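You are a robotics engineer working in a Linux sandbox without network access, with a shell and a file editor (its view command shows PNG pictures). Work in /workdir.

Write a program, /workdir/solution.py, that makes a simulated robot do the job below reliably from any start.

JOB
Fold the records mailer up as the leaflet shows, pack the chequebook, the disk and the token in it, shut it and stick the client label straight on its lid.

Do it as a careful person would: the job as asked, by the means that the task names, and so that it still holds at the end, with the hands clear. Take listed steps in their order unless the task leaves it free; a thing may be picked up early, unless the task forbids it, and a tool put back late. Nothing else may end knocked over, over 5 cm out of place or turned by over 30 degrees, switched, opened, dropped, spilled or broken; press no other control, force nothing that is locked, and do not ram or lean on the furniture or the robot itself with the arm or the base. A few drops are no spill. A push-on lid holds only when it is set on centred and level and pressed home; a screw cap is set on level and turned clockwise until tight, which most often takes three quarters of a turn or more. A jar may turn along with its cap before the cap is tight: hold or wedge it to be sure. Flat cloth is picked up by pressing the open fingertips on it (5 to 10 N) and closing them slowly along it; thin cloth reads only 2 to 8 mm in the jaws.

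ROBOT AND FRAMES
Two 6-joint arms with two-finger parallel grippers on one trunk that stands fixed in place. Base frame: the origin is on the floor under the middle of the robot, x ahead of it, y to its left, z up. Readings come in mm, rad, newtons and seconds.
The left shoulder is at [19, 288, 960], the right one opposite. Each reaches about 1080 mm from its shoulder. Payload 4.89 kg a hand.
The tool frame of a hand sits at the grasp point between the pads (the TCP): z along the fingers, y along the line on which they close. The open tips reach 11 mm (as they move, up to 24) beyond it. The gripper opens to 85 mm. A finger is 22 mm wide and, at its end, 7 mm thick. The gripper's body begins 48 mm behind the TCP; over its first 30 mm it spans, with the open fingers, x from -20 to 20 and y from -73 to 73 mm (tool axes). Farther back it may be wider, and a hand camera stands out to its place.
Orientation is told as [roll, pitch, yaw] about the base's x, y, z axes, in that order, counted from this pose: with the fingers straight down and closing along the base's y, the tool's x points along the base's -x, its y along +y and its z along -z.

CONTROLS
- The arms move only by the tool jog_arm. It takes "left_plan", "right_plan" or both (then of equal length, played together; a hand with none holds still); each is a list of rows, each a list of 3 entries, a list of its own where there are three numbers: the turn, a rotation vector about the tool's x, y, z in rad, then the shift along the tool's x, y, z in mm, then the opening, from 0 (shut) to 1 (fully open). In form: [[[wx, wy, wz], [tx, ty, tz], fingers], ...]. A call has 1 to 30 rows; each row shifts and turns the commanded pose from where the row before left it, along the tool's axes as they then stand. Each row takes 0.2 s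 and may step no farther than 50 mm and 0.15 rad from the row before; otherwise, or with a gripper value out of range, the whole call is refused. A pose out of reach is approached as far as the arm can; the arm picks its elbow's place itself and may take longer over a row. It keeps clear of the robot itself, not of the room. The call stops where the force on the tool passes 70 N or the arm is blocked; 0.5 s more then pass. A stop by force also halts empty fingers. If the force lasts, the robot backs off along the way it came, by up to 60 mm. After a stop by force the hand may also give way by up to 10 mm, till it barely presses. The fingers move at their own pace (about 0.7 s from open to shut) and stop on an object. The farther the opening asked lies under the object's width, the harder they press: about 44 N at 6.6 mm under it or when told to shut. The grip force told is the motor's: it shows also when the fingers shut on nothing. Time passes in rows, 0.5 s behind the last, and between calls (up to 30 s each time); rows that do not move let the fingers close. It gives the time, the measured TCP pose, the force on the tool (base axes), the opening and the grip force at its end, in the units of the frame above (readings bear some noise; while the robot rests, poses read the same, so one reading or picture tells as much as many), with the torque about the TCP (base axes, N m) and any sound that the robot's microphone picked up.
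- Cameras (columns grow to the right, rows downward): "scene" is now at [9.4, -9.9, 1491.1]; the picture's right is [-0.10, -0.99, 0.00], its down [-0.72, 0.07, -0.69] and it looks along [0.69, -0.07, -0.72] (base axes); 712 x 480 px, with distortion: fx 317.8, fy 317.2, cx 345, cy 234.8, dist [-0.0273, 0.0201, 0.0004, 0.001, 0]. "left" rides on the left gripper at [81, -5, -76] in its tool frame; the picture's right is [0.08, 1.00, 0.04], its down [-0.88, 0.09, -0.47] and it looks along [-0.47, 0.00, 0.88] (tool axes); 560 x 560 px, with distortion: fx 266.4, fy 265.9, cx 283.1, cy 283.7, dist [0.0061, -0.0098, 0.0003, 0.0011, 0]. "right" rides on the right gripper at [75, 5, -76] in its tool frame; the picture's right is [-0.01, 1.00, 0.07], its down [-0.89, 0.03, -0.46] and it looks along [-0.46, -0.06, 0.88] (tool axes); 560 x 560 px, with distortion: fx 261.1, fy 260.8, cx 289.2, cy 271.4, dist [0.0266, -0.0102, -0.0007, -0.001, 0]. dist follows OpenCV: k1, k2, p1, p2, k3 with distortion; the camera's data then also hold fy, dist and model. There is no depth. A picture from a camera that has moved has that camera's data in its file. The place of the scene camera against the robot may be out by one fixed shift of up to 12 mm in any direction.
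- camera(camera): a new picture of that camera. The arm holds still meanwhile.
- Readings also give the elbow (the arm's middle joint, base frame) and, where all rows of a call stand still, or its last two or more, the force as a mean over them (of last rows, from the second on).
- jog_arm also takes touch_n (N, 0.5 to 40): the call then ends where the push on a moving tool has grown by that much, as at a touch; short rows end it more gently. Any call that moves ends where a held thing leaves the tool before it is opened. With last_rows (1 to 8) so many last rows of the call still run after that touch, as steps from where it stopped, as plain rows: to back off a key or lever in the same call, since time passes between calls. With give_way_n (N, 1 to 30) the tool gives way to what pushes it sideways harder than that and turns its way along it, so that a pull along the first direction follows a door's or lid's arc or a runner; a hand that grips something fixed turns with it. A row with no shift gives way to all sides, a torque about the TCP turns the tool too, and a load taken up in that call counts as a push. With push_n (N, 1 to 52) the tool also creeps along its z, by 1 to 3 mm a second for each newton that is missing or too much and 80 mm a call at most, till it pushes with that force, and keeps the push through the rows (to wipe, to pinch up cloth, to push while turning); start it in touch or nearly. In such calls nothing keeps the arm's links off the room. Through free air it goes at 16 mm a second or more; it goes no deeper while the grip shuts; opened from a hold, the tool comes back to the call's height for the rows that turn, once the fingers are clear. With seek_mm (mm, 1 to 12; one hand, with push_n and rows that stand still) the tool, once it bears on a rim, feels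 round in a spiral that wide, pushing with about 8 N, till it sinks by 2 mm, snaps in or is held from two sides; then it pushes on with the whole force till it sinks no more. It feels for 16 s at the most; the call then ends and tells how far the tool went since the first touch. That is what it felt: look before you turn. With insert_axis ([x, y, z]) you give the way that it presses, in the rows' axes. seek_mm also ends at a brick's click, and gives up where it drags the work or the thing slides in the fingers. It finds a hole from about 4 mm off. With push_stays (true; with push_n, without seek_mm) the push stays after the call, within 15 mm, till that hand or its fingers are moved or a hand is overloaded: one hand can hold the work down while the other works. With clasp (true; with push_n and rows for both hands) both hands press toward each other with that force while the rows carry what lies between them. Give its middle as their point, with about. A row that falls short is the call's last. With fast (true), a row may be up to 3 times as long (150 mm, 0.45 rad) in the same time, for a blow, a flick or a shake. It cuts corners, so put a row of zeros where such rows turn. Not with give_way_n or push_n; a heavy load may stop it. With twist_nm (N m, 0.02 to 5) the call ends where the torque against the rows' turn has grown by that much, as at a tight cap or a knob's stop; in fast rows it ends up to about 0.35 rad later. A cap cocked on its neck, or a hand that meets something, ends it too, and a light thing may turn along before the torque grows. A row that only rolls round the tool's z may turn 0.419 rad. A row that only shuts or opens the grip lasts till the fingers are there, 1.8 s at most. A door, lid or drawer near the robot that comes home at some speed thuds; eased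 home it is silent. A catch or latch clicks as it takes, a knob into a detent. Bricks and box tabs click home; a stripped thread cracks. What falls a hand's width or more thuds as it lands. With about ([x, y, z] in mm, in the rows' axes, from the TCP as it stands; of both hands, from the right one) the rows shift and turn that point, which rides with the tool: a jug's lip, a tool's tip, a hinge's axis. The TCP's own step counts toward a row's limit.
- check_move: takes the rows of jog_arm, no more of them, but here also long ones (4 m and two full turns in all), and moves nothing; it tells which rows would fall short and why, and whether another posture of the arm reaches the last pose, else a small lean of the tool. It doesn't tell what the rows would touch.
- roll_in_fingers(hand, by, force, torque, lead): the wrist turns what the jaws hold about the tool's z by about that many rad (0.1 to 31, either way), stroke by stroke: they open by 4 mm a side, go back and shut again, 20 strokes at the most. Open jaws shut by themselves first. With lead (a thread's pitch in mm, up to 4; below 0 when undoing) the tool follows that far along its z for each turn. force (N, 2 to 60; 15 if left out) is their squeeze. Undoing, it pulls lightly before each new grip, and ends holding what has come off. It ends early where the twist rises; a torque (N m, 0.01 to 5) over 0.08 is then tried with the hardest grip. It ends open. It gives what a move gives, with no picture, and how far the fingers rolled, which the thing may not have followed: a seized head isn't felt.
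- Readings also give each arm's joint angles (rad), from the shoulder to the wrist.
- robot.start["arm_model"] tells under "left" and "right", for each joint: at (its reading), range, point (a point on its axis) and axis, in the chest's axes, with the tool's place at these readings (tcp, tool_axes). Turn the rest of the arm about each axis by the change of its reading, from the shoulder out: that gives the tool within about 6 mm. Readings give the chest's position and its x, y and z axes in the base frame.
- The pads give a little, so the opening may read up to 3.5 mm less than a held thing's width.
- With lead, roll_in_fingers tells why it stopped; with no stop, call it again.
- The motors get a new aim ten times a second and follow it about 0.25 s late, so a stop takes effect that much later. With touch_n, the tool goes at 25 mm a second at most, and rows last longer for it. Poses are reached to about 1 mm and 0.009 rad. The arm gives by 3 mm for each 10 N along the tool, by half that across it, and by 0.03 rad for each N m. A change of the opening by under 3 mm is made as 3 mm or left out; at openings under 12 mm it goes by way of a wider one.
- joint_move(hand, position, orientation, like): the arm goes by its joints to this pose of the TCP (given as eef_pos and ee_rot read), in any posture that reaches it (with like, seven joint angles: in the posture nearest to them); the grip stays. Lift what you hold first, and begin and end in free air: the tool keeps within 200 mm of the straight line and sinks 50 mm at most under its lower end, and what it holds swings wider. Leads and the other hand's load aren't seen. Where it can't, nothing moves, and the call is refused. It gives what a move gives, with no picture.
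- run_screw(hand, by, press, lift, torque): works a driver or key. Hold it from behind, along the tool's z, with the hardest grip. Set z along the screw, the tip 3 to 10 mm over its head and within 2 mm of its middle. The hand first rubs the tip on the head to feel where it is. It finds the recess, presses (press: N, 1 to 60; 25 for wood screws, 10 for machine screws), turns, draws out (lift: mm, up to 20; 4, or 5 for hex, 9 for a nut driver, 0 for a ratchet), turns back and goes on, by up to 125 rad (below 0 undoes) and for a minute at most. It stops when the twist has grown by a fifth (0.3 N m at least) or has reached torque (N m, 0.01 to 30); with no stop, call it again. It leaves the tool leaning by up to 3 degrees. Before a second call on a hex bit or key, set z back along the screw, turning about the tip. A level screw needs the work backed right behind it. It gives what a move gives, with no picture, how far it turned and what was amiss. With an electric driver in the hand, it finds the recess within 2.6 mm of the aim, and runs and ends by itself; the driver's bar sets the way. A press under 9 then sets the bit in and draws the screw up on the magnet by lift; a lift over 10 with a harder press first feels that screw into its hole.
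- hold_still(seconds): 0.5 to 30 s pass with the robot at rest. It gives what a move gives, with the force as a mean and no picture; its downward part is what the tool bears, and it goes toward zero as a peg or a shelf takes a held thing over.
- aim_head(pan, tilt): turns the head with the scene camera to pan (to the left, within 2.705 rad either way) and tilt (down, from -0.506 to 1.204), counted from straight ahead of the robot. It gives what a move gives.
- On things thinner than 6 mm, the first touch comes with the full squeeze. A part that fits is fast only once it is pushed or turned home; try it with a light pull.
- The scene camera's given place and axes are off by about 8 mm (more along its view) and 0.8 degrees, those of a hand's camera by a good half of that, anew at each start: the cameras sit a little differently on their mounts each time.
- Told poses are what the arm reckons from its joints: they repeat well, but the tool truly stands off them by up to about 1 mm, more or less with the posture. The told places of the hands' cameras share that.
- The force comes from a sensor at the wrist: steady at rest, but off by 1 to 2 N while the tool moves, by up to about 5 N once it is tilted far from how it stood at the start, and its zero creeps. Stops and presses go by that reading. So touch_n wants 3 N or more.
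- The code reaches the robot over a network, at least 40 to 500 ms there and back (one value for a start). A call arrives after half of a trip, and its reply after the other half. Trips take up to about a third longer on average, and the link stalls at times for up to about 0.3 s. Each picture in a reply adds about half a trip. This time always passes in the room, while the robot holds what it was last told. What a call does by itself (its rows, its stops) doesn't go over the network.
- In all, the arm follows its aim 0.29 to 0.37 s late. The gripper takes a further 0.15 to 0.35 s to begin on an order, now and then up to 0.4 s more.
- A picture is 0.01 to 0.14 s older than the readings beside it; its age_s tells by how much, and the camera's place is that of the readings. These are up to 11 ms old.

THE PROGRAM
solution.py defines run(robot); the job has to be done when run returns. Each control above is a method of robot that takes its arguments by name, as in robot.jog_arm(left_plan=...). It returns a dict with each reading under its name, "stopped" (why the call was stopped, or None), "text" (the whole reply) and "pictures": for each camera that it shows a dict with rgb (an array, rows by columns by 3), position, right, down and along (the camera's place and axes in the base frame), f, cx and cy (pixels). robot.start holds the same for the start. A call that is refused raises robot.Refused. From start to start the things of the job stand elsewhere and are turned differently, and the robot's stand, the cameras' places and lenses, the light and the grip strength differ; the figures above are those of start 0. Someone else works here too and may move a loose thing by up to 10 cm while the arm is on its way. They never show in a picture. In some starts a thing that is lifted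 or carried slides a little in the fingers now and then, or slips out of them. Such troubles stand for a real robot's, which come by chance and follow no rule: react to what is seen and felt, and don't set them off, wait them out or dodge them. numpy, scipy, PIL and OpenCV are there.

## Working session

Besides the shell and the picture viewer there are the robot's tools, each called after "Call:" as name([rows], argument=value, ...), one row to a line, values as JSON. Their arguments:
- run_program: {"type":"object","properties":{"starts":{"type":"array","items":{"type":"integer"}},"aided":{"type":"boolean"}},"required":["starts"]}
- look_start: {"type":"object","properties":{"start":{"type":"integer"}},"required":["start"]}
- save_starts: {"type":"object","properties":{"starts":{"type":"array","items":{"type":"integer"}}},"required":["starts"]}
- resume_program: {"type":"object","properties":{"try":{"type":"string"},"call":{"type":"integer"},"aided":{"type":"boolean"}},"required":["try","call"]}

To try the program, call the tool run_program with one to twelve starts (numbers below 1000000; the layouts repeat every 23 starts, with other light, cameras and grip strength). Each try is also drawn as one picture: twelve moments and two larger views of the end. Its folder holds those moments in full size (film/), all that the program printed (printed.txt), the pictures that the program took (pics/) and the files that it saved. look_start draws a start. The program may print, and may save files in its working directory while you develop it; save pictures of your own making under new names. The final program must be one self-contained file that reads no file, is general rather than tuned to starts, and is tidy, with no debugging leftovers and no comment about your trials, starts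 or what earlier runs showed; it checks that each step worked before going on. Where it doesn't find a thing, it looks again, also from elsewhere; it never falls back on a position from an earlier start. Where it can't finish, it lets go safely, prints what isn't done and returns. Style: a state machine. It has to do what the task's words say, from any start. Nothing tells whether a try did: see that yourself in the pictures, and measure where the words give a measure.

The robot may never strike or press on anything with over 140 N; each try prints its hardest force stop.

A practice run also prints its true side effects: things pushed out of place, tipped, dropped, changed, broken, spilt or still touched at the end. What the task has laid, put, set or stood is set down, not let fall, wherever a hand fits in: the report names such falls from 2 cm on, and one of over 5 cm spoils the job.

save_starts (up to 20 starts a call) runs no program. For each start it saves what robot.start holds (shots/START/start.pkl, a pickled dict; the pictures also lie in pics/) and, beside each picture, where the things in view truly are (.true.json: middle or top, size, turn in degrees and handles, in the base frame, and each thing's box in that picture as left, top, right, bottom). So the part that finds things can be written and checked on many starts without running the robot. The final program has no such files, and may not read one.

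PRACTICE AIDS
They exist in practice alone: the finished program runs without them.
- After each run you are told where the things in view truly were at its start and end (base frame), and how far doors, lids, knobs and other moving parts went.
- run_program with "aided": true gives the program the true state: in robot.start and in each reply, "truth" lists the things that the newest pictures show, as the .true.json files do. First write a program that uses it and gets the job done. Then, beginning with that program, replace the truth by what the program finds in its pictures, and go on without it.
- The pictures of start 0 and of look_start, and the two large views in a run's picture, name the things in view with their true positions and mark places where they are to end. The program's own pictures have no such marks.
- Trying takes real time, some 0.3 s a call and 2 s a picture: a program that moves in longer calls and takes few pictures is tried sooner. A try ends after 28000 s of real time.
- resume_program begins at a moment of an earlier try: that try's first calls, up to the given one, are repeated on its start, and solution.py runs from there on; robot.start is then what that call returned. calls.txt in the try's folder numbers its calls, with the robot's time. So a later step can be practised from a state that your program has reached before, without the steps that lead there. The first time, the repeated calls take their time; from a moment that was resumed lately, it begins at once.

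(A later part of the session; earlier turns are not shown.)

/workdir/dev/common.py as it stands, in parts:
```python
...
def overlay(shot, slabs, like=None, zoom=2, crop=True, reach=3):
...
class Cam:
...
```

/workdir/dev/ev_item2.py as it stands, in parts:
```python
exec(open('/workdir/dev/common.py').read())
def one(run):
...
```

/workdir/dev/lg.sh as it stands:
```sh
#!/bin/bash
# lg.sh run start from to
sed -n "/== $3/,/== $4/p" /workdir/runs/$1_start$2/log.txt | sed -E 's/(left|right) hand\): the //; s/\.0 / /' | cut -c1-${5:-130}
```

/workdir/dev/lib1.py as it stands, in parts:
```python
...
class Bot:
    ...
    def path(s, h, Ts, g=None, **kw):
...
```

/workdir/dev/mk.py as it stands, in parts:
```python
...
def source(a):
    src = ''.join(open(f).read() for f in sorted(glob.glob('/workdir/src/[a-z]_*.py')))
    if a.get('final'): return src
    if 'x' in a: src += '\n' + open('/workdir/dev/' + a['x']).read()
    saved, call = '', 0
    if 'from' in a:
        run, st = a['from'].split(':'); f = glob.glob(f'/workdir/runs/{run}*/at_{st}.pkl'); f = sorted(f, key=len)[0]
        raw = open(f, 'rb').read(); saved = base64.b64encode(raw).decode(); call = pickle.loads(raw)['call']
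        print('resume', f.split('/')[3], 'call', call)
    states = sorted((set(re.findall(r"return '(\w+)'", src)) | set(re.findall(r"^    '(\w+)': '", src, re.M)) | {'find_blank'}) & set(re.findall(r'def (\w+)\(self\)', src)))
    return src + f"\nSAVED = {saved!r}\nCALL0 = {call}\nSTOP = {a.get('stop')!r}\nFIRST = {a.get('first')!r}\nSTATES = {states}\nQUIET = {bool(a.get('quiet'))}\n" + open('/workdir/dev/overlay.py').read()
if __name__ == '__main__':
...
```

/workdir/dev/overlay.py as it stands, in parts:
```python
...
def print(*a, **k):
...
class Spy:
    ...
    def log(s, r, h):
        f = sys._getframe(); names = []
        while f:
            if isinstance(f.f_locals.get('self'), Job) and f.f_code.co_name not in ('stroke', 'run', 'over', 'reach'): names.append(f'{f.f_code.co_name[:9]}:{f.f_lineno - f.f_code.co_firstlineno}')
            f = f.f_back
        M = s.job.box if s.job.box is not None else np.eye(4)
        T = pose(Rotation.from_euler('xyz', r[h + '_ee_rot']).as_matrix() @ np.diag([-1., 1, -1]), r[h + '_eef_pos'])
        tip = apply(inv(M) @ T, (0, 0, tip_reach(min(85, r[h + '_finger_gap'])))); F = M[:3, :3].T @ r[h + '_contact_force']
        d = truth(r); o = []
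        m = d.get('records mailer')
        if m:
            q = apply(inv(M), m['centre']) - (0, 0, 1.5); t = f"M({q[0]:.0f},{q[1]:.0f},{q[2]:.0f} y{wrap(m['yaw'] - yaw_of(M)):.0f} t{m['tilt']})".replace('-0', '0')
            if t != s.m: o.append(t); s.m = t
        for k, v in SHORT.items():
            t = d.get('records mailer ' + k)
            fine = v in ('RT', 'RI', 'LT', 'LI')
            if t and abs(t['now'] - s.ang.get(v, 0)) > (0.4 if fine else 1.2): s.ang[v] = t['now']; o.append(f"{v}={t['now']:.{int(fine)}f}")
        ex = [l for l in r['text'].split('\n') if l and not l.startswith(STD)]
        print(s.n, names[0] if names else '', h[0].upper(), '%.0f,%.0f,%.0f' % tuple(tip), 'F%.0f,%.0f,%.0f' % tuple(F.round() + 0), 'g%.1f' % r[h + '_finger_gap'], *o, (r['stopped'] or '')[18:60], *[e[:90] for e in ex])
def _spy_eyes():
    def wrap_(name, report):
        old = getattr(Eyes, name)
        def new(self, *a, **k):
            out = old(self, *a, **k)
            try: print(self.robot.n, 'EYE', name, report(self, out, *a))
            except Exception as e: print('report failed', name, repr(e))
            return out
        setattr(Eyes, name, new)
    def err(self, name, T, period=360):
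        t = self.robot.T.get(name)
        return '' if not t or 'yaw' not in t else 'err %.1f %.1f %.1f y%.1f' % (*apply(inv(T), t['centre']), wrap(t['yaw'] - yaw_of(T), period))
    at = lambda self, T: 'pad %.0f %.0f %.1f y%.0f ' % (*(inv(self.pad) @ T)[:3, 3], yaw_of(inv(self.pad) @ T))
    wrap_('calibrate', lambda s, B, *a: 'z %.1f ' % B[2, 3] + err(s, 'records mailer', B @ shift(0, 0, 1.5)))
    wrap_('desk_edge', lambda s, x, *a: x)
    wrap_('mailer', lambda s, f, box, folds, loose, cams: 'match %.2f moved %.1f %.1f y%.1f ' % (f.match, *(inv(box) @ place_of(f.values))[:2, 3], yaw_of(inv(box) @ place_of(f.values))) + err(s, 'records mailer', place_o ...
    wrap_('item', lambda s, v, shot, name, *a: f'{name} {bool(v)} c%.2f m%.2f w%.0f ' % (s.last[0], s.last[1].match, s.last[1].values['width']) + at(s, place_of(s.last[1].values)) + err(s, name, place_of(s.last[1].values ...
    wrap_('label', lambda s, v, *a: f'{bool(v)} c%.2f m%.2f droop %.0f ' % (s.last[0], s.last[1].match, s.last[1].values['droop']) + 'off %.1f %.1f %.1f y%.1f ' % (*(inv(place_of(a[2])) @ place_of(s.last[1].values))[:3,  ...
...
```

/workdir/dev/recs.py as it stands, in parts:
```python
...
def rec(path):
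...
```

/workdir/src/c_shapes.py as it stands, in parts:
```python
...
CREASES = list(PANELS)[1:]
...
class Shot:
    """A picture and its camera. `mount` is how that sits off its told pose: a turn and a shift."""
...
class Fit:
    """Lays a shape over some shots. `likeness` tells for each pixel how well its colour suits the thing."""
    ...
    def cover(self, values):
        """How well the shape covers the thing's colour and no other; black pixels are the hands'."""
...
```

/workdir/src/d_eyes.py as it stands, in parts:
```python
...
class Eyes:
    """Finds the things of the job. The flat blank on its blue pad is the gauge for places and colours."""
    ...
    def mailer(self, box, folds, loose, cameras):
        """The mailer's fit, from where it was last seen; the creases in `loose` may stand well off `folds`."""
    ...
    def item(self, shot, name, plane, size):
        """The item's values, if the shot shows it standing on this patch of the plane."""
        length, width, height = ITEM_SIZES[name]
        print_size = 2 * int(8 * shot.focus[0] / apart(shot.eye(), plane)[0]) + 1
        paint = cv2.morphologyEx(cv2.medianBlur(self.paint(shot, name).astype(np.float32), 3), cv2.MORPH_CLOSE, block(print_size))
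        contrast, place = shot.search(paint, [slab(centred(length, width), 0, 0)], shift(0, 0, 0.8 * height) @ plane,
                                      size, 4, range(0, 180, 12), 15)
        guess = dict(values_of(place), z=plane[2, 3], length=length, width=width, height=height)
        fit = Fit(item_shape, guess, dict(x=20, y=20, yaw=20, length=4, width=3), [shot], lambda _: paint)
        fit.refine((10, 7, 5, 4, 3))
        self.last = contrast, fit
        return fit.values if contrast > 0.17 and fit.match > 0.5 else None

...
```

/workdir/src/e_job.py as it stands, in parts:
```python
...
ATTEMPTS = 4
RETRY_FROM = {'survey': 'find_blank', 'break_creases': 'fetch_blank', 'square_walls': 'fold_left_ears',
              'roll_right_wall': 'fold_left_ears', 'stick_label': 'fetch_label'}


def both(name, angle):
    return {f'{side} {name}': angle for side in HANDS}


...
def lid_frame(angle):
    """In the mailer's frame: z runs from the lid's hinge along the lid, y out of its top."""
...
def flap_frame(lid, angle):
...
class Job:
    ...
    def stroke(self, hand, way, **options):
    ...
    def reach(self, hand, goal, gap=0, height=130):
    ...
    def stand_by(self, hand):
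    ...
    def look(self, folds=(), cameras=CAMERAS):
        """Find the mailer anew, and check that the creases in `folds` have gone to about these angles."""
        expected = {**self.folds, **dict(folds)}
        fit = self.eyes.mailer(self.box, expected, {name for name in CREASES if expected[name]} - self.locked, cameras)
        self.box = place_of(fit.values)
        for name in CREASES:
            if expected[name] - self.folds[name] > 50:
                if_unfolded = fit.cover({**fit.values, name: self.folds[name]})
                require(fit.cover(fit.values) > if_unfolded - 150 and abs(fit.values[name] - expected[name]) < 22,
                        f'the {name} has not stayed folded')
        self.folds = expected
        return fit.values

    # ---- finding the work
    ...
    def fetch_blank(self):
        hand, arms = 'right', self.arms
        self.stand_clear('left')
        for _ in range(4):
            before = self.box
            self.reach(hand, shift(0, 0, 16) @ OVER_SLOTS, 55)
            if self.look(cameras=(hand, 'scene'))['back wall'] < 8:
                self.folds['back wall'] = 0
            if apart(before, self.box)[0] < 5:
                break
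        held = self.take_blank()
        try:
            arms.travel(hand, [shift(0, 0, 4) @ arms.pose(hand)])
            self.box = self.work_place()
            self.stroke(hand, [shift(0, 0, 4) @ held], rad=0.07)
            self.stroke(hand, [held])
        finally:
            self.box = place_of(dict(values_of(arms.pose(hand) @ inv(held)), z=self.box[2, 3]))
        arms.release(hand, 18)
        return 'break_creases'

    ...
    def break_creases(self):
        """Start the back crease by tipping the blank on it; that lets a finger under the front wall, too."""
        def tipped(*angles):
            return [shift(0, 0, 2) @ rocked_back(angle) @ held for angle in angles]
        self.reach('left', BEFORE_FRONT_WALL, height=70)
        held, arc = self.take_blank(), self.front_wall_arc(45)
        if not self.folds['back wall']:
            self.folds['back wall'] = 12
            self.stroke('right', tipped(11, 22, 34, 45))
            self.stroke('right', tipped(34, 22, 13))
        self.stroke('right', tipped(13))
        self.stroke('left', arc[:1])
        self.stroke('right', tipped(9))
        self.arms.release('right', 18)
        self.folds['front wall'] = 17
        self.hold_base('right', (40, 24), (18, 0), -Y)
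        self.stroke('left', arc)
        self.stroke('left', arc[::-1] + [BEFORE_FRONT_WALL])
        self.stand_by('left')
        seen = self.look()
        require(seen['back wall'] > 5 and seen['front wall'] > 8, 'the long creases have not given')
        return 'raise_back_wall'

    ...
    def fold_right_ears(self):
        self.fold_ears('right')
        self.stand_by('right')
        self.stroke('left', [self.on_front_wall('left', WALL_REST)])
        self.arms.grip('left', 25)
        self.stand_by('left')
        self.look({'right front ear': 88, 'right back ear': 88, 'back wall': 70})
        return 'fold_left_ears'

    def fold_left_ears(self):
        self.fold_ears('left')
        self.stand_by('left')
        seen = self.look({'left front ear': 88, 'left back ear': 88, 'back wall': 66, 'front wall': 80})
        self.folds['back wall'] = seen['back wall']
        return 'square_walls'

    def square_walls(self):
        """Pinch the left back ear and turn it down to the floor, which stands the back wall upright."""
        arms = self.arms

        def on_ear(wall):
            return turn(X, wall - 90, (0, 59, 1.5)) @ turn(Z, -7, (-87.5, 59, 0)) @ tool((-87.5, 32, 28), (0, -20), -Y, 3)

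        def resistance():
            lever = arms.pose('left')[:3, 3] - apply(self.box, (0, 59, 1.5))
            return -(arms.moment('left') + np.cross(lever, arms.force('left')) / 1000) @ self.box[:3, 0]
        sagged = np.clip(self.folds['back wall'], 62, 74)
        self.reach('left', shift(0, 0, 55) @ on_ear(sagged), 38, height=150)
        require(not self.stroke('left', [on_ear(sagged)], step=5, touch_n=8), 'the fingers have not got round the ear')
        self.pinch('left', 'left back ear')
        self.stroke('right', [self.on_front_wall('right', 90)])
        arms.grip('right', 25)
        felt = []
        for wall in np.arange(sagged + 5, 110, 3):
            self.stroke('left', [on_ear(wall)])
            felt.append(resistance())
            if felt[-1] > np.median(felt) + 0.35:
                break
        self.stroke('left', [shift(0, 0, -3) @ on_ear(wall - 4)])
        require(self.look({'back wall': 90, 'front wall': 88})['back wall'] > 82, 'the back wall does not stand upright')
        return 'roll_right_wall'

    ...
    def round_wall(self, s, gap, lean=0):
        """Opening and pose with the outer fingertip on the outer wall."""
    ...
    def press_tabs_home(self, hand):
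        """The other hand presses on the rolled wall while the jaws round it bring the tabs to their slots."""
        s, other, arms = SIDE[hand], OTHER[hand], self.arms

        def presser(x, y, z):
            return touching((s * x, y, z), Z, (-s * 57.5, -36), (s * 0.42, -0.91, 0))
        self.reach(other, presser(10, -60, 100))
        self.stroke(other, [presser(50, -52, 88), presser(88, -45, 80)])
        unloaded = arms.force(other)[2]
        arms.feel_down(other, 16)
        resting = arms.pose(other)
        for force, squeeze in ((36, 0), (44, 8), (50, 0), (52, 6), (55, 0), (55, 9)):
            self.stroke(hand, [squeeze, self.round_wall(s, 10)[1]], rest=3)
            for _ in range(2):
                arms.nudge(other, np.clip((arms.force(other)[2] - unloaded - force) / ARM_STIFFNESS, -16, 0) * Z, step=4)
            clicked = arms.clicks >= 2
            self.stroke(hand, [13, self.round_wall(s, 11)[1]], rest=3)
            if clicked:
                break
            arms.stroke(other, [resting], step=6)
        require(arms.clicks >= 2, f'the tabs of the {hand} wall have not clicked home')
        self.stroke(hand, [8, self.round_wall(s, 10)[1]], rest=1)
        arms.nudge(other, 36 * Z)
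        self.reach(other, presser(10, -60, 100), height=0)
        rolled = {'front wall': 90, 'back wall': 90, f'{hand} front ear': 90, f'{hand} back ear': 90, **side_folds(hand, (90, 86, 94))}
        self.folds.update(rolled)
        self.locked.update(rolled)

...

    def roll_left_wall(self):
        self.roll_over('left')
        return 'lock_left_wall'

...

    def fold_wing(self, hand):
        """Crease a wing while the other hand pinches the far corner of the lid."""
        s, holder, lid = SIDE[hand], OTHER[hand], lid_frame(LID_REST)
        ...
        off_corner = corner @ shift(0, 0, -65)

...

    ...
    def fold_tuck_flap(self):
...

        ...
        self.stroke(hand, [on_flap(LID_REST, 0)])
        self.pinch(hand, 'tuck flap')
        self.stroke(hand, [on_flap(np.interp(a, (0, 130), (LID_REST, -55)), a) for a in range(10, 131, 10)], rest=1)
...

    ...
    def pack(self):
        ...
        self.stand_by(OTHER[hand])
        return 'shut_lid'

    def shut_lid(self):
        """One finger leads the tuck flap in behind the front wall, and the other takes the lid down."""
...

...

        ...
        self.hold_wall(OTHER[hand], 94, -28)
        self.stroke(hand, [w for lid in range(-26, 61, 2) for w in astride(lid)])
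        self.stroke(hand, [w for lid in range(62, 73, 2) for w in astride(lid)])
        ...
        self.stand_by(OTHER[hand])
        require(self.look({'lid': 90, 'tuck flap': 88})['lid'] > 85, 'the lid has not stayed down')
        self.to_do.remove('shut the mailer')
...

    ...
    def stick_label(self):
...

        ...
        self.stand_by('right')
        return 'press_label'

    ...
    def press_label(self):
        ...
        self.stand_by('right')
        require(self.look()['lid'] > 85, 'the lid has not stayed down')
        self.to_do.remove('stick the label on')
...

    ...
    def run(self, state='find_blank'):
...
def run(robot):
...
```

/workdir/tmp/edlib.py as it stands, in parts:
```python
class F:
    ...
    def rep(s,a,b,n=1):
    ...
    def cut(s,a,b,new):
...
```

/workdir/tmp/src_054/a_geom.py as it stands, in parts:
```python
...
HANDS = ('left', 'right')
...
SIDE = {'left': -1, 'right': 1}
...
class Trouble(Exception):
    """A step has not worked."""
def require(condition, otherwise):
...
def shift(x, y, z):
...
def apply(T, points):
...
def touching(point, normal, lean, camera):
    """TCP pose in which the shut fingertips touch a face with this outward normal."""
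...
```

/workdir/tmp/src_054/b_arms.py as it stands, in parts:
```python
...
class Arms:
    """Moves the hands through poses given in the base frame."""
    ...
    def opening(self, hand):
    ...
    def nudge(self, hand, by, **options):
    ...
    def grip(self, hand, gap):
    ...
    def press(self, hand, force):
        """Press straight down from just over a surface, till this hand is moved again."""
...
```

```bash
cd /workdir; cp -r src tmp/src_055; for s in 12 39 27; do echo "--- $s"; grep -B4 -A1 -E "^[a-z_]+: " runs/055_start$s/log.txt | cut -c1-140; done; dev/lg.sh 055 16 break_creases raise_front 140
```

```text
--- 12
56 take_blan:6 R -91,-0,7 F3,-2,10 g36.7 
57 fetch_bla:12 R -92,-0,6 F3,-2,5 g36.7 M(0,0,-1 y0 t0) 
58 fetch_bla:12 R -92,0,10 F1,0,0 g36.7 M(0,0,2 y0 t0) 
59 fetch_bla:14 R -2,19,9 F1,1,1 g27.5 M(122,70,0 y27 t0) right hand): the held thing left the tool;
fetch_blank: the right hand lost what it held
60 free_hand:6 L -539,32,292 F0,0,0 g38.1 M(42,9,0 y8 t0) 
--- 39
31 pick:14 R -373,286,-0 F0,0,0 g72.0 (right hand): the force on the tool change
32 pick:16 R -373,286,5 F0,0,0 g72.0 
33 pick:17 R -373,286,2 F-1,-1,1 g54.8 
34 clear_spa:8 R -487,207,26 F0,0,0 g42.8 right hand): the held thing left the tool;
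clear_space: the right hand lost what it held
35 free_hand:6 R -486,207,30 F0,0,0 g60.9 
--
46 pick:14 R -442,233,-4 F0,0,3 g73.3 
47 pick:16 R -442,233,2 F0,0,0 g73.3 
48 pick:17 R -442,233,-3 F0,0,0 g54.4 
49 clear_spa:8 R -524,181,12 F0,0,2 g42.0 right hand): the held thing left the tool;
clear_space: the right hand lost what it held
50 free_hand:6 R -524,181,15 F0,0,1 g60.5 
--- 27
42 pick:14 R -325,170,1 F0,0,1 g59.5 (right hand): the force on the tool change
43 pick:16 R -325,170,5 F0,0,0 g59.5 
44 pick:17 R -325,170,2 F0,-1,1 g41.9 
45 clear_spa:8 R -377,112,24 F0,1,0 g31.7 right hand): the held thing left the tool;
clear_space: the right hand lost what it held
46 free_hand:6 R -377,112,27 F0,0,0 g49.6 
--
56 pick:14 R -342,148,1 F0,0,1 g61.1 (right hand): the force on the tool change
57 pick:16 R -342,148,6 F0,0,0 g61.1 
58 pick:17 R -342,148,2 F0,-1,2 g41.9 
59 clear_spa:8 R -432,51,24 F0,0,0 g32.3 right hand): the held thing left the tool;
clear_space: the right hand lost what it held
60 free_hand:6 R -432,51,27 F0,1,0 g50.4 
--
291 pick:13 R -81,-303,27 F-1,0,0 g69.1 
292 pick:14 R -81,-304,-5 F-1,0,1 g69.1 (right hand): the force on the tool change
293 pick:16 R -81,-304,1 F0,0,-1 g69.1 
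294 pick:17 R -81,-304,-4 F0,0,2 g41.3 
pack: the chequebook is not in the jaws
295 free_hand:6 R -81,-304,-2 F0,1,0 g59.2 
== break_creases call 63 t=112
64 break_cre:4 L -30,-142,9 F0,-1,0 g0 
65 take_blan:3 R -92,0,14 F1,-1,0 g54.5 
66 take_blan:4 R -92,0,7 F2,-1,1 g54.8 force on the tool changed
67 take_blan:5 R -92,0,7 F2,-1,4 g54.5 
68 take_blan:6 R -93,1,7 F5,-1,10 g36.8 M(-1,1,0 y0 t0) 
69 break_cre:8 R -94,20,50 F2,-2,4 g36.8 M(-1,16,45 y0 t44) B=41 Lid=3 
70 break_cre:9 R -93,2,22 F2,-1,0 g36.8 M(-1,1,15 y0 t13) B=14 Lid=0 
71 break_cre:10 R -93,2,22 F2,-1,0 g36.8 
72 break_cre:11 L -30,-119,12 F0,0,0 g0 M(-1,1,16 y0 t13) 
73 break_cre:12 R -93,1,19 F1,0,0 g36.8 M(-1,1,12 y1 t8) F=4 
74 break_cre:13 R -92,2,21 F2,-2,1 g54.8 M(0,0,12 y1 t11) F=1 B=11 
75 hold_base:1 R 40,24,10 F1,-2,6 g0 M(0,0,9 y1 t9) F=6 RO=2 
76 hold_base:2 R 40,25,3 F1,-10,32 g0 M(-1,0,0 y1 t0) F=27 
77 hold_base:2 R 40,25,3 F-1,-1,32 g0 
78 break_cre:16 L -30,-106,36 F1,-2,-4 g0 F=50 
79 break_cre:17 L -30,-141,9 F0,-1,0 g0 F=22 
80 stand_by:2 L -171,-70,292 F1,0,0 g85.3 
83 EYE mailer match 0.80 moved -1.5 -0.4 y-0.1 err 0.1 0.1 -0.1 y0.6 F=20 B=11
== raise_back_wall call 83 t=147
84 hold_base:1 L -26,-37,14 F0,0,1 g40.3 M(0,0,0 y1 t0) 
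85 hold_base:1 L -24,-39,15 F0,0,0 g40.3 
86 hold_base:2 L -24,-39,9 F-3,-5,32 g41.5 
87 hold_base:2 L -24,-39,10 F-2,-1,33 g41.5 
88 raise_bac:4 R 41,21,10 F1,-1,-1 g0 M(1,0,0 y1 t0) 
89 raise_bac:4 R 100,267,28 F1,-1,0 g0 
90 raise_bac:5 R 55,80,190 F2,-1,0 g0 B=80 Lid=9 Tk=1 
91 raise_bac:8 R 30,74,70 F1,0,2 g0 B=85 Lid=8 
92 raise_bac:10 R 30,16,22 F-1,7,24 g0 B=161 Lid=-41 LBe=-76 RBe=-76 RO=0 
93 raise_bac:11 R 171,126,40 F1,-2,0 g0 B=81 RBe=-37 
94 stand_by:2 R 173,-69,292 F1,0,-1 g85.3 Lid=-15 LBe=-37 
97 EYE mailer match 0.67 moved 0.8 1.1 y0.2 err 0.3 -0.9 -0.1 y0.4 F=20 B=81 Lid=-16 LBe=-37 RBe=-38
== raise_front_wall call 97 t=180
```

```bash
cd /workdir && sed -n '/^286 /,/^306 /p' runs/055_start27/log.txt | cut -c1-140; for s in 16 55 7 8 12 39 44 27; do echo -n "$s: "; grep -E "EYE mailer" runs/055_start$s/log.txt | awk '{printf "%s ", $5}'; echo " clicks:" $(grep -c "press_tab:12" runs/055_start$s/log.txt) free: $(grep -c "free_tabs" runs/055_start$s/log.txt) false: $(grep -c False runs/055_start$s/log.txt); done; dev/lg.sh 055 7 lock_right roll_left 150 | sed -n '5,$p'
```

```text
286 stand_cle:3 L -424,-153,302 F-1,0,0 g84.8 
287 view:4 R -111,-110,302 F0,1,0 g85.1 
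288 EYE item chequebook True c0.37 m1.00 w49 pad -505 -189 -2.0 y89 err -1.0 -0.0 -3.5 y0.3
289 pick:5 R -83,-305,49 F-1,0,0 g69.1 
290 EYE item chequebook True c0.44 m1.00 w51 pad -505 -189 -2.0 y89 err -0.4 0.2 -3.5 y0.2
291 pick:13 R -81,-303,27 F-1,0,0 g69.1 
292 pick:14 R -81,-304,-5 F-1,0,1 g69.1 (right hand): the force on the tool change
293 pick:16 R -81,-304,1 F0,0,-1 g69.1 
294 pick:17 R -81,-304,-4 F0,0,2 g41.3 
pack: the chequebook is not in the jaws
295 free_hand:6 R -81,-304,-2 F0,1,0 g59.2 
296 free_hand:8 R -81,-304,57 F-1,0,0 g59.2 
297 stand_by:2 L -178,-75,292 F-2,-2,0 g84.8 
298 stand_by:2 R 162,-78,294 F-1,1,1 g85.1 
== pack call 298 t=658
299 stand_cle:3 L -425,-153,303 F-1,0,0 g84.8 
300 lies_insi:1 R -1,-11,130 F0,0,0 g85.1 
301 EYE item chequebook False c0.00 m0.00 w53 pad -390 -17 3.0 y123 err -151.4 121.3 -8.5 y-35.8
302 view:4 R -110,-110,303 F0,0,0 g85.1 
303 EYE item chequebook True c0.44 m1.00 w51 pad -407 -209 -2.0 y88 err -1.1 0.0 -3.5 y-0.0
304 pick:5 R 2,-248,48 F0,1,0 g71.2 
305 EYE item chequebook True c0.45 m1.00 w50 pad -408 -210 -2.0 y88 err 0.3 -0.3 -3.5 y0.1
306 pick:13 R 2,-251,27 F0,1,0 g71.2 
16: 0.82 0.80 0.67 0.94 0.94 0.74 0.60 0.69 0.91 0.89 0.89 0.88 0.88 0.90 0.91  clicks: 2 free: 2 false: 0
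55: 0.89 0.64 0.66 0.83 0.84 0.66 0.45 0.60 0.89 0.88 0.89 0.87 0.86 0.86 0.86  clicks: 4 free: 0 false: 0
7: 0.91 0.76 0.70 0.88 0.86 0.67 0.68 0.76 0.87 0.85 0.85 0.84 0.85 0.89 0.88  clicks: 4 free: 4 false: 0
8: 0.87 0.81 0.66 0.93 0.93 0.75 0.54 0.70 0.90 0.88 0.89 0.88 0.87 0.91 0.90  clicks: 2 free: 4 false: 0
12: 0.92 0.82 0.89 0.87 0.73 0.95 0.94 0.75 0.51 0.68 0.90 0.89 0.89 0.88 0.90 0.88 0.89  clicks: 2 free: 8 false: 0
39: 0.89 0.83 0.67 0.94 0.94 0.77 0.55 0.72 0.92 0.90 0.91 0.90 0.89 0.93 0.92  clicks: 2 free: 4 false: 0
44: 0.90 0.73 0.64 0.88 0.86 0.72 0.52 0.69 0.90 0.89 0.88 0.86 0.88 0.89 0.87  clicks: 4 free: 0 false: 0
27: 0.89 0.69 0.66 0.88 0.87 0.75 0.54 0.72 0.91 0.89 0.88 0.89 0.88 0.91 0.90  clicks: 3 free: 2 false: 3
176 press_tab:7 L 89,-45,86 F0,-1,0 g0 RI=121.6 
177 press_tab:9 L 89,-45,80 F0,-1,0 g0 M(-1,-1,1 y0 t1) RT=54.8 force on the tool changed 
178 press_tab:12 R 87,0,25 F1,0,-1 g9.2 M(0,-2,2 y0 t1) RT=56.7 RI=122.8 
179 press_tab:14 L 88,-46,78 F-2,-1,19 g0 M(0,-2,1 y0 t1) 
180 press_tab:14 L 88,-46,77 F-2,-1,31 g0 
181 press_tab:16 R 87,0,26 F-1,-1,0 g12.9 M(0,-2,0 y0 t0) B=83 RT=69.5 RI=107.6 
182 press_tab:19 L 88,-45,76 F0,1,23 g0 
183 press_tab:12 R 87,0,26 F-1,2,2 g10.5 RI=109.5 
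184 press_tab:14 L 89,-45,76 F0,1,38 g0 RT=71.5 RI=108.6 
185 press_tab:14 L 89,-45,76 F2,0,42 g0 RT=72.3 RI=107.8 
186 press_tab:16 R 87,-0,25 F0,0,0 g12.9 RT=80.1 RI=99.3  heard: click, click
187 press_tab:19 L 89,-46,76 F-1,0,36 g0 B=88 
188 press_tab:12 R 88,-0,25 F2,1,0 g9.2 RT=81 
189 press_tab:14 L 89,-46,75 F1,-1,45 g0 
190 press_tab:14 L 88,-46,75 F1,0,50 g0 
191 press_tab:16 R 87,-0,25 F0,1,0 g12.9 
192 press_tab:21 R 88,0,25 F2,2,0 g9.5 M(0,-2,0 y0 t1) 
193 press_tab:22 L 89,-46,85 F1,-2,0 g0 M(0,-2,0 y0 t0) F=87 
194 press_tab:23 L 10,-60,107 F1,-2,-1 g0 
== roll_left_wall call 194 t=432
```

```bash
cd /workdir && cat > tmp/ed.py <<'EOF'
from edlib import F
with F('src/d_eyes.py') as f:
    f.rep("        self.last = contrast, fit\n", "", 2)
    f.rep("        self.last = contrast\n", "")
with F('dev/overlay.py') as f:
    f.rep("def _spy_eyes():\n", """_LAST = [0, None]; _search, _refine = Shot.search, Fit.refine
def _s(self, *a):
    out = _search(self, *a); _LAST[0] = out[0]; return out
def _r(self, *a):
    _LAST[1] = self; return _refine(self, *a)
Shot.search, Fit.refine, Eyes.last = _s, _r, _LAST
def _spy_eyes():
""")
with F('src/e_job.py') as f:
    f.cut("RETRY_FROM = {", "\n\ndef both", """RETRY_FROM = {'survey': 'find_blank', 'break_creases': 'fetch_blank', 'square_walls': 'fold_left_ears',
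              'roll_right_wall': 'fold_left_ears', 'lock_right_wall': 'fold_left_ears',
              'roll_left_wall': 'take_right_wall', 'lock_left_wall': 'take_right_wall', 'stick_label': 'fetch_label'}
""")
    f.rep("        self.folds = expected\n        return fit.values\n", "        self.folds = expected\n        return fit\n")
    f.rep("self.look(cameras=(hand, 'scene'))['back wall']", "self.look(cameras=(hand, 'scene')).values['back wall']")
    f.rep("        seen = self.look()\n", "        seen = self.look().values\n")
    f.rep("'front wall': 80})\n", "'front wall': 80}).values\n")
    f.rep("'front wall': 88})['back wall']", "'front wall': 88}).values['back wall']")
    f.rep("""            for _ in range(2):
                arms.nudge(other,""", """            require(arms.opening(hand) > 7.5, f'the {hand} wall is not doubled in the jaws')
            for _ in range(2):
                arms.nudge(other,""")
    f.rep("""    def roll_left_wall(self):""", """    def take_right_wall(self):
        self.reach('right', shift(12, 0, 0) @ self.round_wall(1, 34)[1], 34)
        self.stroke('right', [0, self.round_wall(1, 10)[1]], rest=2)
        require(7.5 < self.arms.opening('right') < 13, 'the right wall is not in the jaws')
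        return 'roll_left_wall'

    def roll_left_wall(self):""")
    f.cut("        self.arms.grip('left', 25)\n        self.stand_by('right')\n        self.stand_by('left')\n        return 'fold_wings'", "    def fold_wing(", '''        self.arms.grip('left', 25)
        self.stand_by('right')
        return 'seat_walls'

    def hold_wall(self, hand, x=87, y=-15, force=24):
        """Hold the box down with the fingertips' edge across the top of a side wall."""
        s = SIDE[hand]
        self.reach(hand, touching((s * x, y, 77), Z, (s * 26.6, -40.9), (s * 0.87, 0.5, 0)))
        self.arms.press(hand, force)

    def seat_walls(self):
        for hand in HANDS:
            self.hold_wall(hand, 85, 0, 40)
            self.stand_by(hand)
        return 'fold_wings'

''')
    f.rep('''    def shut_lid(self):''', '''    def lid_angle(self, folds=()):
        fit = self.look(folds)
        return max(range(-26, 91, 2), key=lambda lid: fit.cover({**fit.values, 'lid': lid}))

    def shut_lid(self):''')
    f.rep("""        self.look()
        self.reach(hand, astride(-26, 25)[1], 52, 270)
""", """        start = np.clip(self.lid_angle() - 6, -26, 56)
        self.reach(hand, astride(start, 25)[1], 52, 270)
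""")
    f.rep("for lid in range(-26, 61, 2) for w", "for lid in range(start, 61, 2) for w")
    f.rep("self.look({'lid': 90, 'tuck flap': 88})['lid'] > 85", "self.lid_angle({'lid': 90, 'tuck flap': 88}) > 83")
    f.rep("self.look()['lid'] > 85", "self.lid_angle() > 83")
EOF
PYTHONPATH=tmp python3 tmp/ed.py; cat > dev/ev_lid.py <<'EOF'
exec(open('/workdir/dev/common.py').read())
def one(run):
    out = []; log = open(run + '/log.txt').read()
    for st, k, extra in (('shut_lid', 0, {}), ('shut_lid', 1, {'lid': 90, 'tuck flap': 88}), ('press_label', 0, {})):
        d = pickle.load(open(f'{run}/at_{st}.pkl', 'rb')); e = Eyes(None); e.__dict__.update(d['eyes'])
        n = int(re.findall(r'^(\d+) EYE mailer', log[log.index('== ' + st):], re.M)[k]); pics = {}
        for i in range(n - 2, n + 1): pics.update(rec(f'{run}/pic_{i:03d}.pkl')['pics'])
        e.robot = Cam(pics); folds = {**d['job']['folds'], **extra}
        fit = e.mailer(d['job']['box'], folds, {n for n in CREASES if folds[n]} - d['job']['locked'], list(pics))
        c = {a: fit.cover({**fit.values, 'lid': a}) for a in range(-26, 91, 2)}; b = max(c, key=c.get)
        out.append(f"{b} ({c[b] - c[82 if b > 0 else -14]:.0f})")
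    return run[14:], *out
for r in Pool(2).map(one, [os.path.dirname(f) for f in sorted(glob.glob('/workdir/runs/05[45]*/at_press_label.pkl'))]): print(*r)
EOF
cd dev; python3 ev_lid.py; python3 -c "
exec(open('common.py').read())
s=1
def astride(lid, lift=0):
    flap = np.interp(lid, (-26, -15, 10, 40, 58, 72), (70, 85, 105, 116, 116, 104))
    edge = 7 * (lid + flap < 90)
    on_flap = apply(flap_frame(lid, flap), (0, 1.5 + lift, 31 + edge))
    _, dy, dz = apply(lid_frame(lid), (0, 1.5, 54)) - on_flap
    return max(0, np.degrees(np.arctan2(dz, dy))), max(52, np.hypot(dy, max(0, dz))), on_flap
for l in (-26,0,20,40,50,56,72): print(l, astride(l), astride(l,25), astride(l,12)[1])
"
```

```text
054_start1 -22 (835) 90 (260) 90 (273)
054_start19 -22 (886) 90 (119) 90 (125)
054_start22 -20 (1101) 90 (352) 90 (330)
054_start23 -22 (1378) 90 (260) 90 (258)
054_start35 -22 (1039) 90 (191) 90 (194)
054_start57 -22 (1160) 90 (243) 90 (224)
055_start12 -22 (902) 90 (107) 90 (106)
055_start16 -22 (1362) 90 (173) 90 (154)
055_start27 -22 (1779) 90 (213) 90 (209)
055_start39 -22 (1131) 90 (176) 90 (165)
055_start44 -22 (1491) 90 (201) 90 (325)
055_start55 -20 (1122) 90 (127) 90 (177)
055_start7 -22 (1269) 90 (321) 90 (340)
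055_start8 -22 (1230) 90 (286) 90 (278)
-26 (0, 52, array([  0.  ,  84.01, 202.06])) (0, 52, array([  0.  , 101.99, 219.42])) 52
0 (0, 52, array([  0.  ,  28.05, 183.01])) (0, 52, array([  0.  ,  25.  , 207.82])) 52
20 (0, 52, array([  0.  ,  -5.41, 160.18])) (0, np.float64(62.965874107770894), array([  0.  , -21.03, 179.7 ])) 54.84362341869941
40 (0, np.float64(54.209707455433765), array([  0.  , -28.77, 130.73])) (0, np.float64(77.04834389649879), array([  0.  , -51.61, 140.9 ])) 65.17225294714498
50 (0, np.float64(56.494705909167365), array([  0.  , -37.9 , 114.58])) (0, np.float64(80.75209906606727), array([  0.  , -62.15, 120.62])) 68.13825462447932
56 (0, np.float64(57.044041999427044), array([  0.  , -41.97, 104.21])) (0, np.float64(81.8007437179663), array([  0.  , -66.73, 107.69])) 68.92725882432589
72 (np.float64(12.257318755893955), np.float64(63.39163441570269), array([  0.  , -53.84,  75.16])) (np.float64(7.678555850326125), np.float64(87.6717883012723), array([  0.  , -78.78,  76.9 ])) 74.9870923954091
```

```bash
cd /workdir && cat > tmp/ed.py <<'EOF'
from edlib import F
with F('src/e_job.py') as f:
    f.rep("""        self.reach(hand, astride(start, 25)[1], 52, 270)
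""", """        gap, over_flap = astride(start, 25)
        self.reach(hand, over_flap, gap, 270)
""")
EOF
PYTHONPATH=tmp python3 tmp/ed.py; cat > dev/mk_inject.py <<'EOF'
"""mk_inject.py START:state:function:n ... : raise Trouble once after the n-th call of Job/Arms.function within the state"""
import sys, pickle
plan = {}
for a in sys.argv[1:]:
    n, st, fn, k = a.split(':'); key = round(pickle.load(open(f'/workdir/shots/{n}/start.pkl', 'rb'))['pictures']['scene']['f'], 3), round(pickle.load(open(f'/workdir/shots/{n}/start.pkl', 'rb'))['pictures']['left']['f'], 3)
    plan.setdefault(key, []).append([st, fn, int(k)])
open('/workdir/dev/inject.py', 'w').write(f'PLAN = {plan}\n' + '''
def _inject(fn):
    old = getattr(Job, fn)
    def new(self, *a, **k):
        out = old(self, *a, **k); P = self.robot.start['pictures']; f = sys._getframe(); names = []
        while f: names.append(f.f_code.co_name); f = f.f_back
        for p in PLAN.get((round(P['scene']['f'], 3), round(P['left']['f'], 3)), []):
            if p[0] in names and p[1] == fn:
                p[2] -= 1
                if p[2] == 0: raise Trouble('injected')
        return out
    setattr(Job, fn, new)
for _f in {p[1] for v in PLAN.values() for p in v}: _inject(_f)
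''')
EOF
sed -i "s/not in ('stroke', 'run', 'over', 'reach')/not in ('stroke', 'run', 'over', 'reach', 'new')/" dev/overlay.py
python3 dev/mk_inject.py 7:lock_left_wall:reach:1 9:roll_right_wall:stroke:3 9:shut_lid:stroke:1 10:roll_right_wall:free_tabs:1 11:roll_left_wall:stroke:3 11:shut_lid:stroke:2 13:break_creases:stroke:2 13:raise_back_wall:stand_by:1 13:raise_front_wall:stand_by:1 13:fold_right_ears:fold_ears:1 14:square_walls:stroke:3 14:fold_wings:stroke:2 14:break_creases:stand_by:1 && python3 dev/mk.py x=inject.py && X=inject.py python3 dev/dry.py 7 9 10 11 13 14 22 1 12 | grep -v "^near press_tabs"
```

```text
10 roll_right_wall: injected; 11 roll_right_wall: injected; 13 roll_right_wall: injected; 14 roll_right_wall: injected; 
limit2 right clear_space:8 2 starts; worst 0.14@22 0.15@7
limit2 right set_down:1<clear_space:9 2 starts; worst 0.14@22 0.15@7
limit2 right pick:5<clear_space:7 2 starts; worst 0.16@22 0.18@7
near new:1<hold_base:1 2 starts; worst 131@22 133@7
leaflet left new:1<fold_ears:8 2 starts; worst 25@7 25@22
leaflet left new:1<fold_ears:9 2 starts; worst 25@7 25@22
near new:1<press_tabs_home:7 9 starts; worst 139@1 139@7 139@9
near new:1<press_tabs_home:12 9 starts; worst 141@1 141@7 141@9
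low left press_tabs_home:15<lock_right_wall:3 2 starts; worst 98@7 98@22
near new:1<press_tabs_home:17 9 starts; worst 146@1 146@7 146@9
near new:1<press_tabs_home:22 9 starts; worst 146@1 146@7 146@9
limit2 right pick:5<pack:9 2 starts; worst 0.17@22 0.19@7
limit2 right pick:13<pack:9 2 starts; worst 0.15@22 0.16@7
limit2 right pick:14<pack:9 2 starts; worst 0.13@22 0.14@7
limit2 right pick:16<pack:9 2 starts; worst 0.14@22 0.15@7
limit2 right put_in:7<pack:10 2 starts; worst 0.14@22 0.16@7
limit2 right stand_by:2<new:1 1 starts; worst 0.16@7
stretch right pick:5<clear_space:7 1 starts; worst 0.36@14
stretch right pick:13<clear_space:7 1 starts; worst 0.4@14
```

```bash
cd /workdir && python3 - <<'EOF'
import re
s=open('dev/mk_inject.py').read()
s=re.sub(r"key = round.*", "key = round(pickle.load(open(f'/workdir/shots/{n}/start.pkl', 'rb'))['head pan, tilt'][0], 3)", s)
s=s.replace("P = self.robot.start['pictures']; ", "").replace("(round(P['scene']['f'], 3), round(P['left']['f'], 3))", "round(self.robot.start['head pan, tilt'][0], 3)")
open('dev/mk_inject.py','w').write(s)
EOF
python3 dev/mk_inject.py 7:lock_left_wall:reach:1 9:roll_right_wall:stroke:3 9:shut_lid:stroke:1 10:roll_right_wall:free_tabs:1 11:roll_left_wall:stroke:3 11:shut_lid:stroke:2 13:break_creases:stroke:2 13:raise_back_wall:stand_by:1 13:raise_front_wall:stand_by:1 13:fold_right_ears:fold_ears:1 14:square_walls:stroke:3 14:fold_wings:stroke:2 14:break_creases:stand_by:1 && head -1 dev/inject.py && python3 dev/mk.py x=inject.py && X=inject.py python3 dev/dry.py 7 9 10 11 13 14 | head -1
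```

```text
PLAN = {-0.182: [['lock_left_wall', 'reach', 1]], -0.044: [['roll_right_wall', 'stroke', 3], ['shut_lid', 'stroke', 1]], -0.215: [['roll_right_wall', 'free_tabs', 1]], -0.25: [['roll_left_wall', 'stroke', 3], ['shut_lid', 'stroke', 2]], -0.302: [['break_creases', 'stroke', 2], ['raise_back_wall', 'stand_by', 1], ['raise_front_wall', 'stand_by', 1], ['fold_right_ears', 'fold_ears', 1]], -0.143: [['square_walls', 'stroke', 3], ['fold_wings', 'stroke', 2], ['break_creases', 'stand_by', 1]]}
7 lock_left_wall: injected; 10 lock_left_wall: injected; 13 lock_left_wall: injected; 9 roll_right_wall: injected; 11 roll_right_wall: injected; 14 roll_right_wall: injected; 
```

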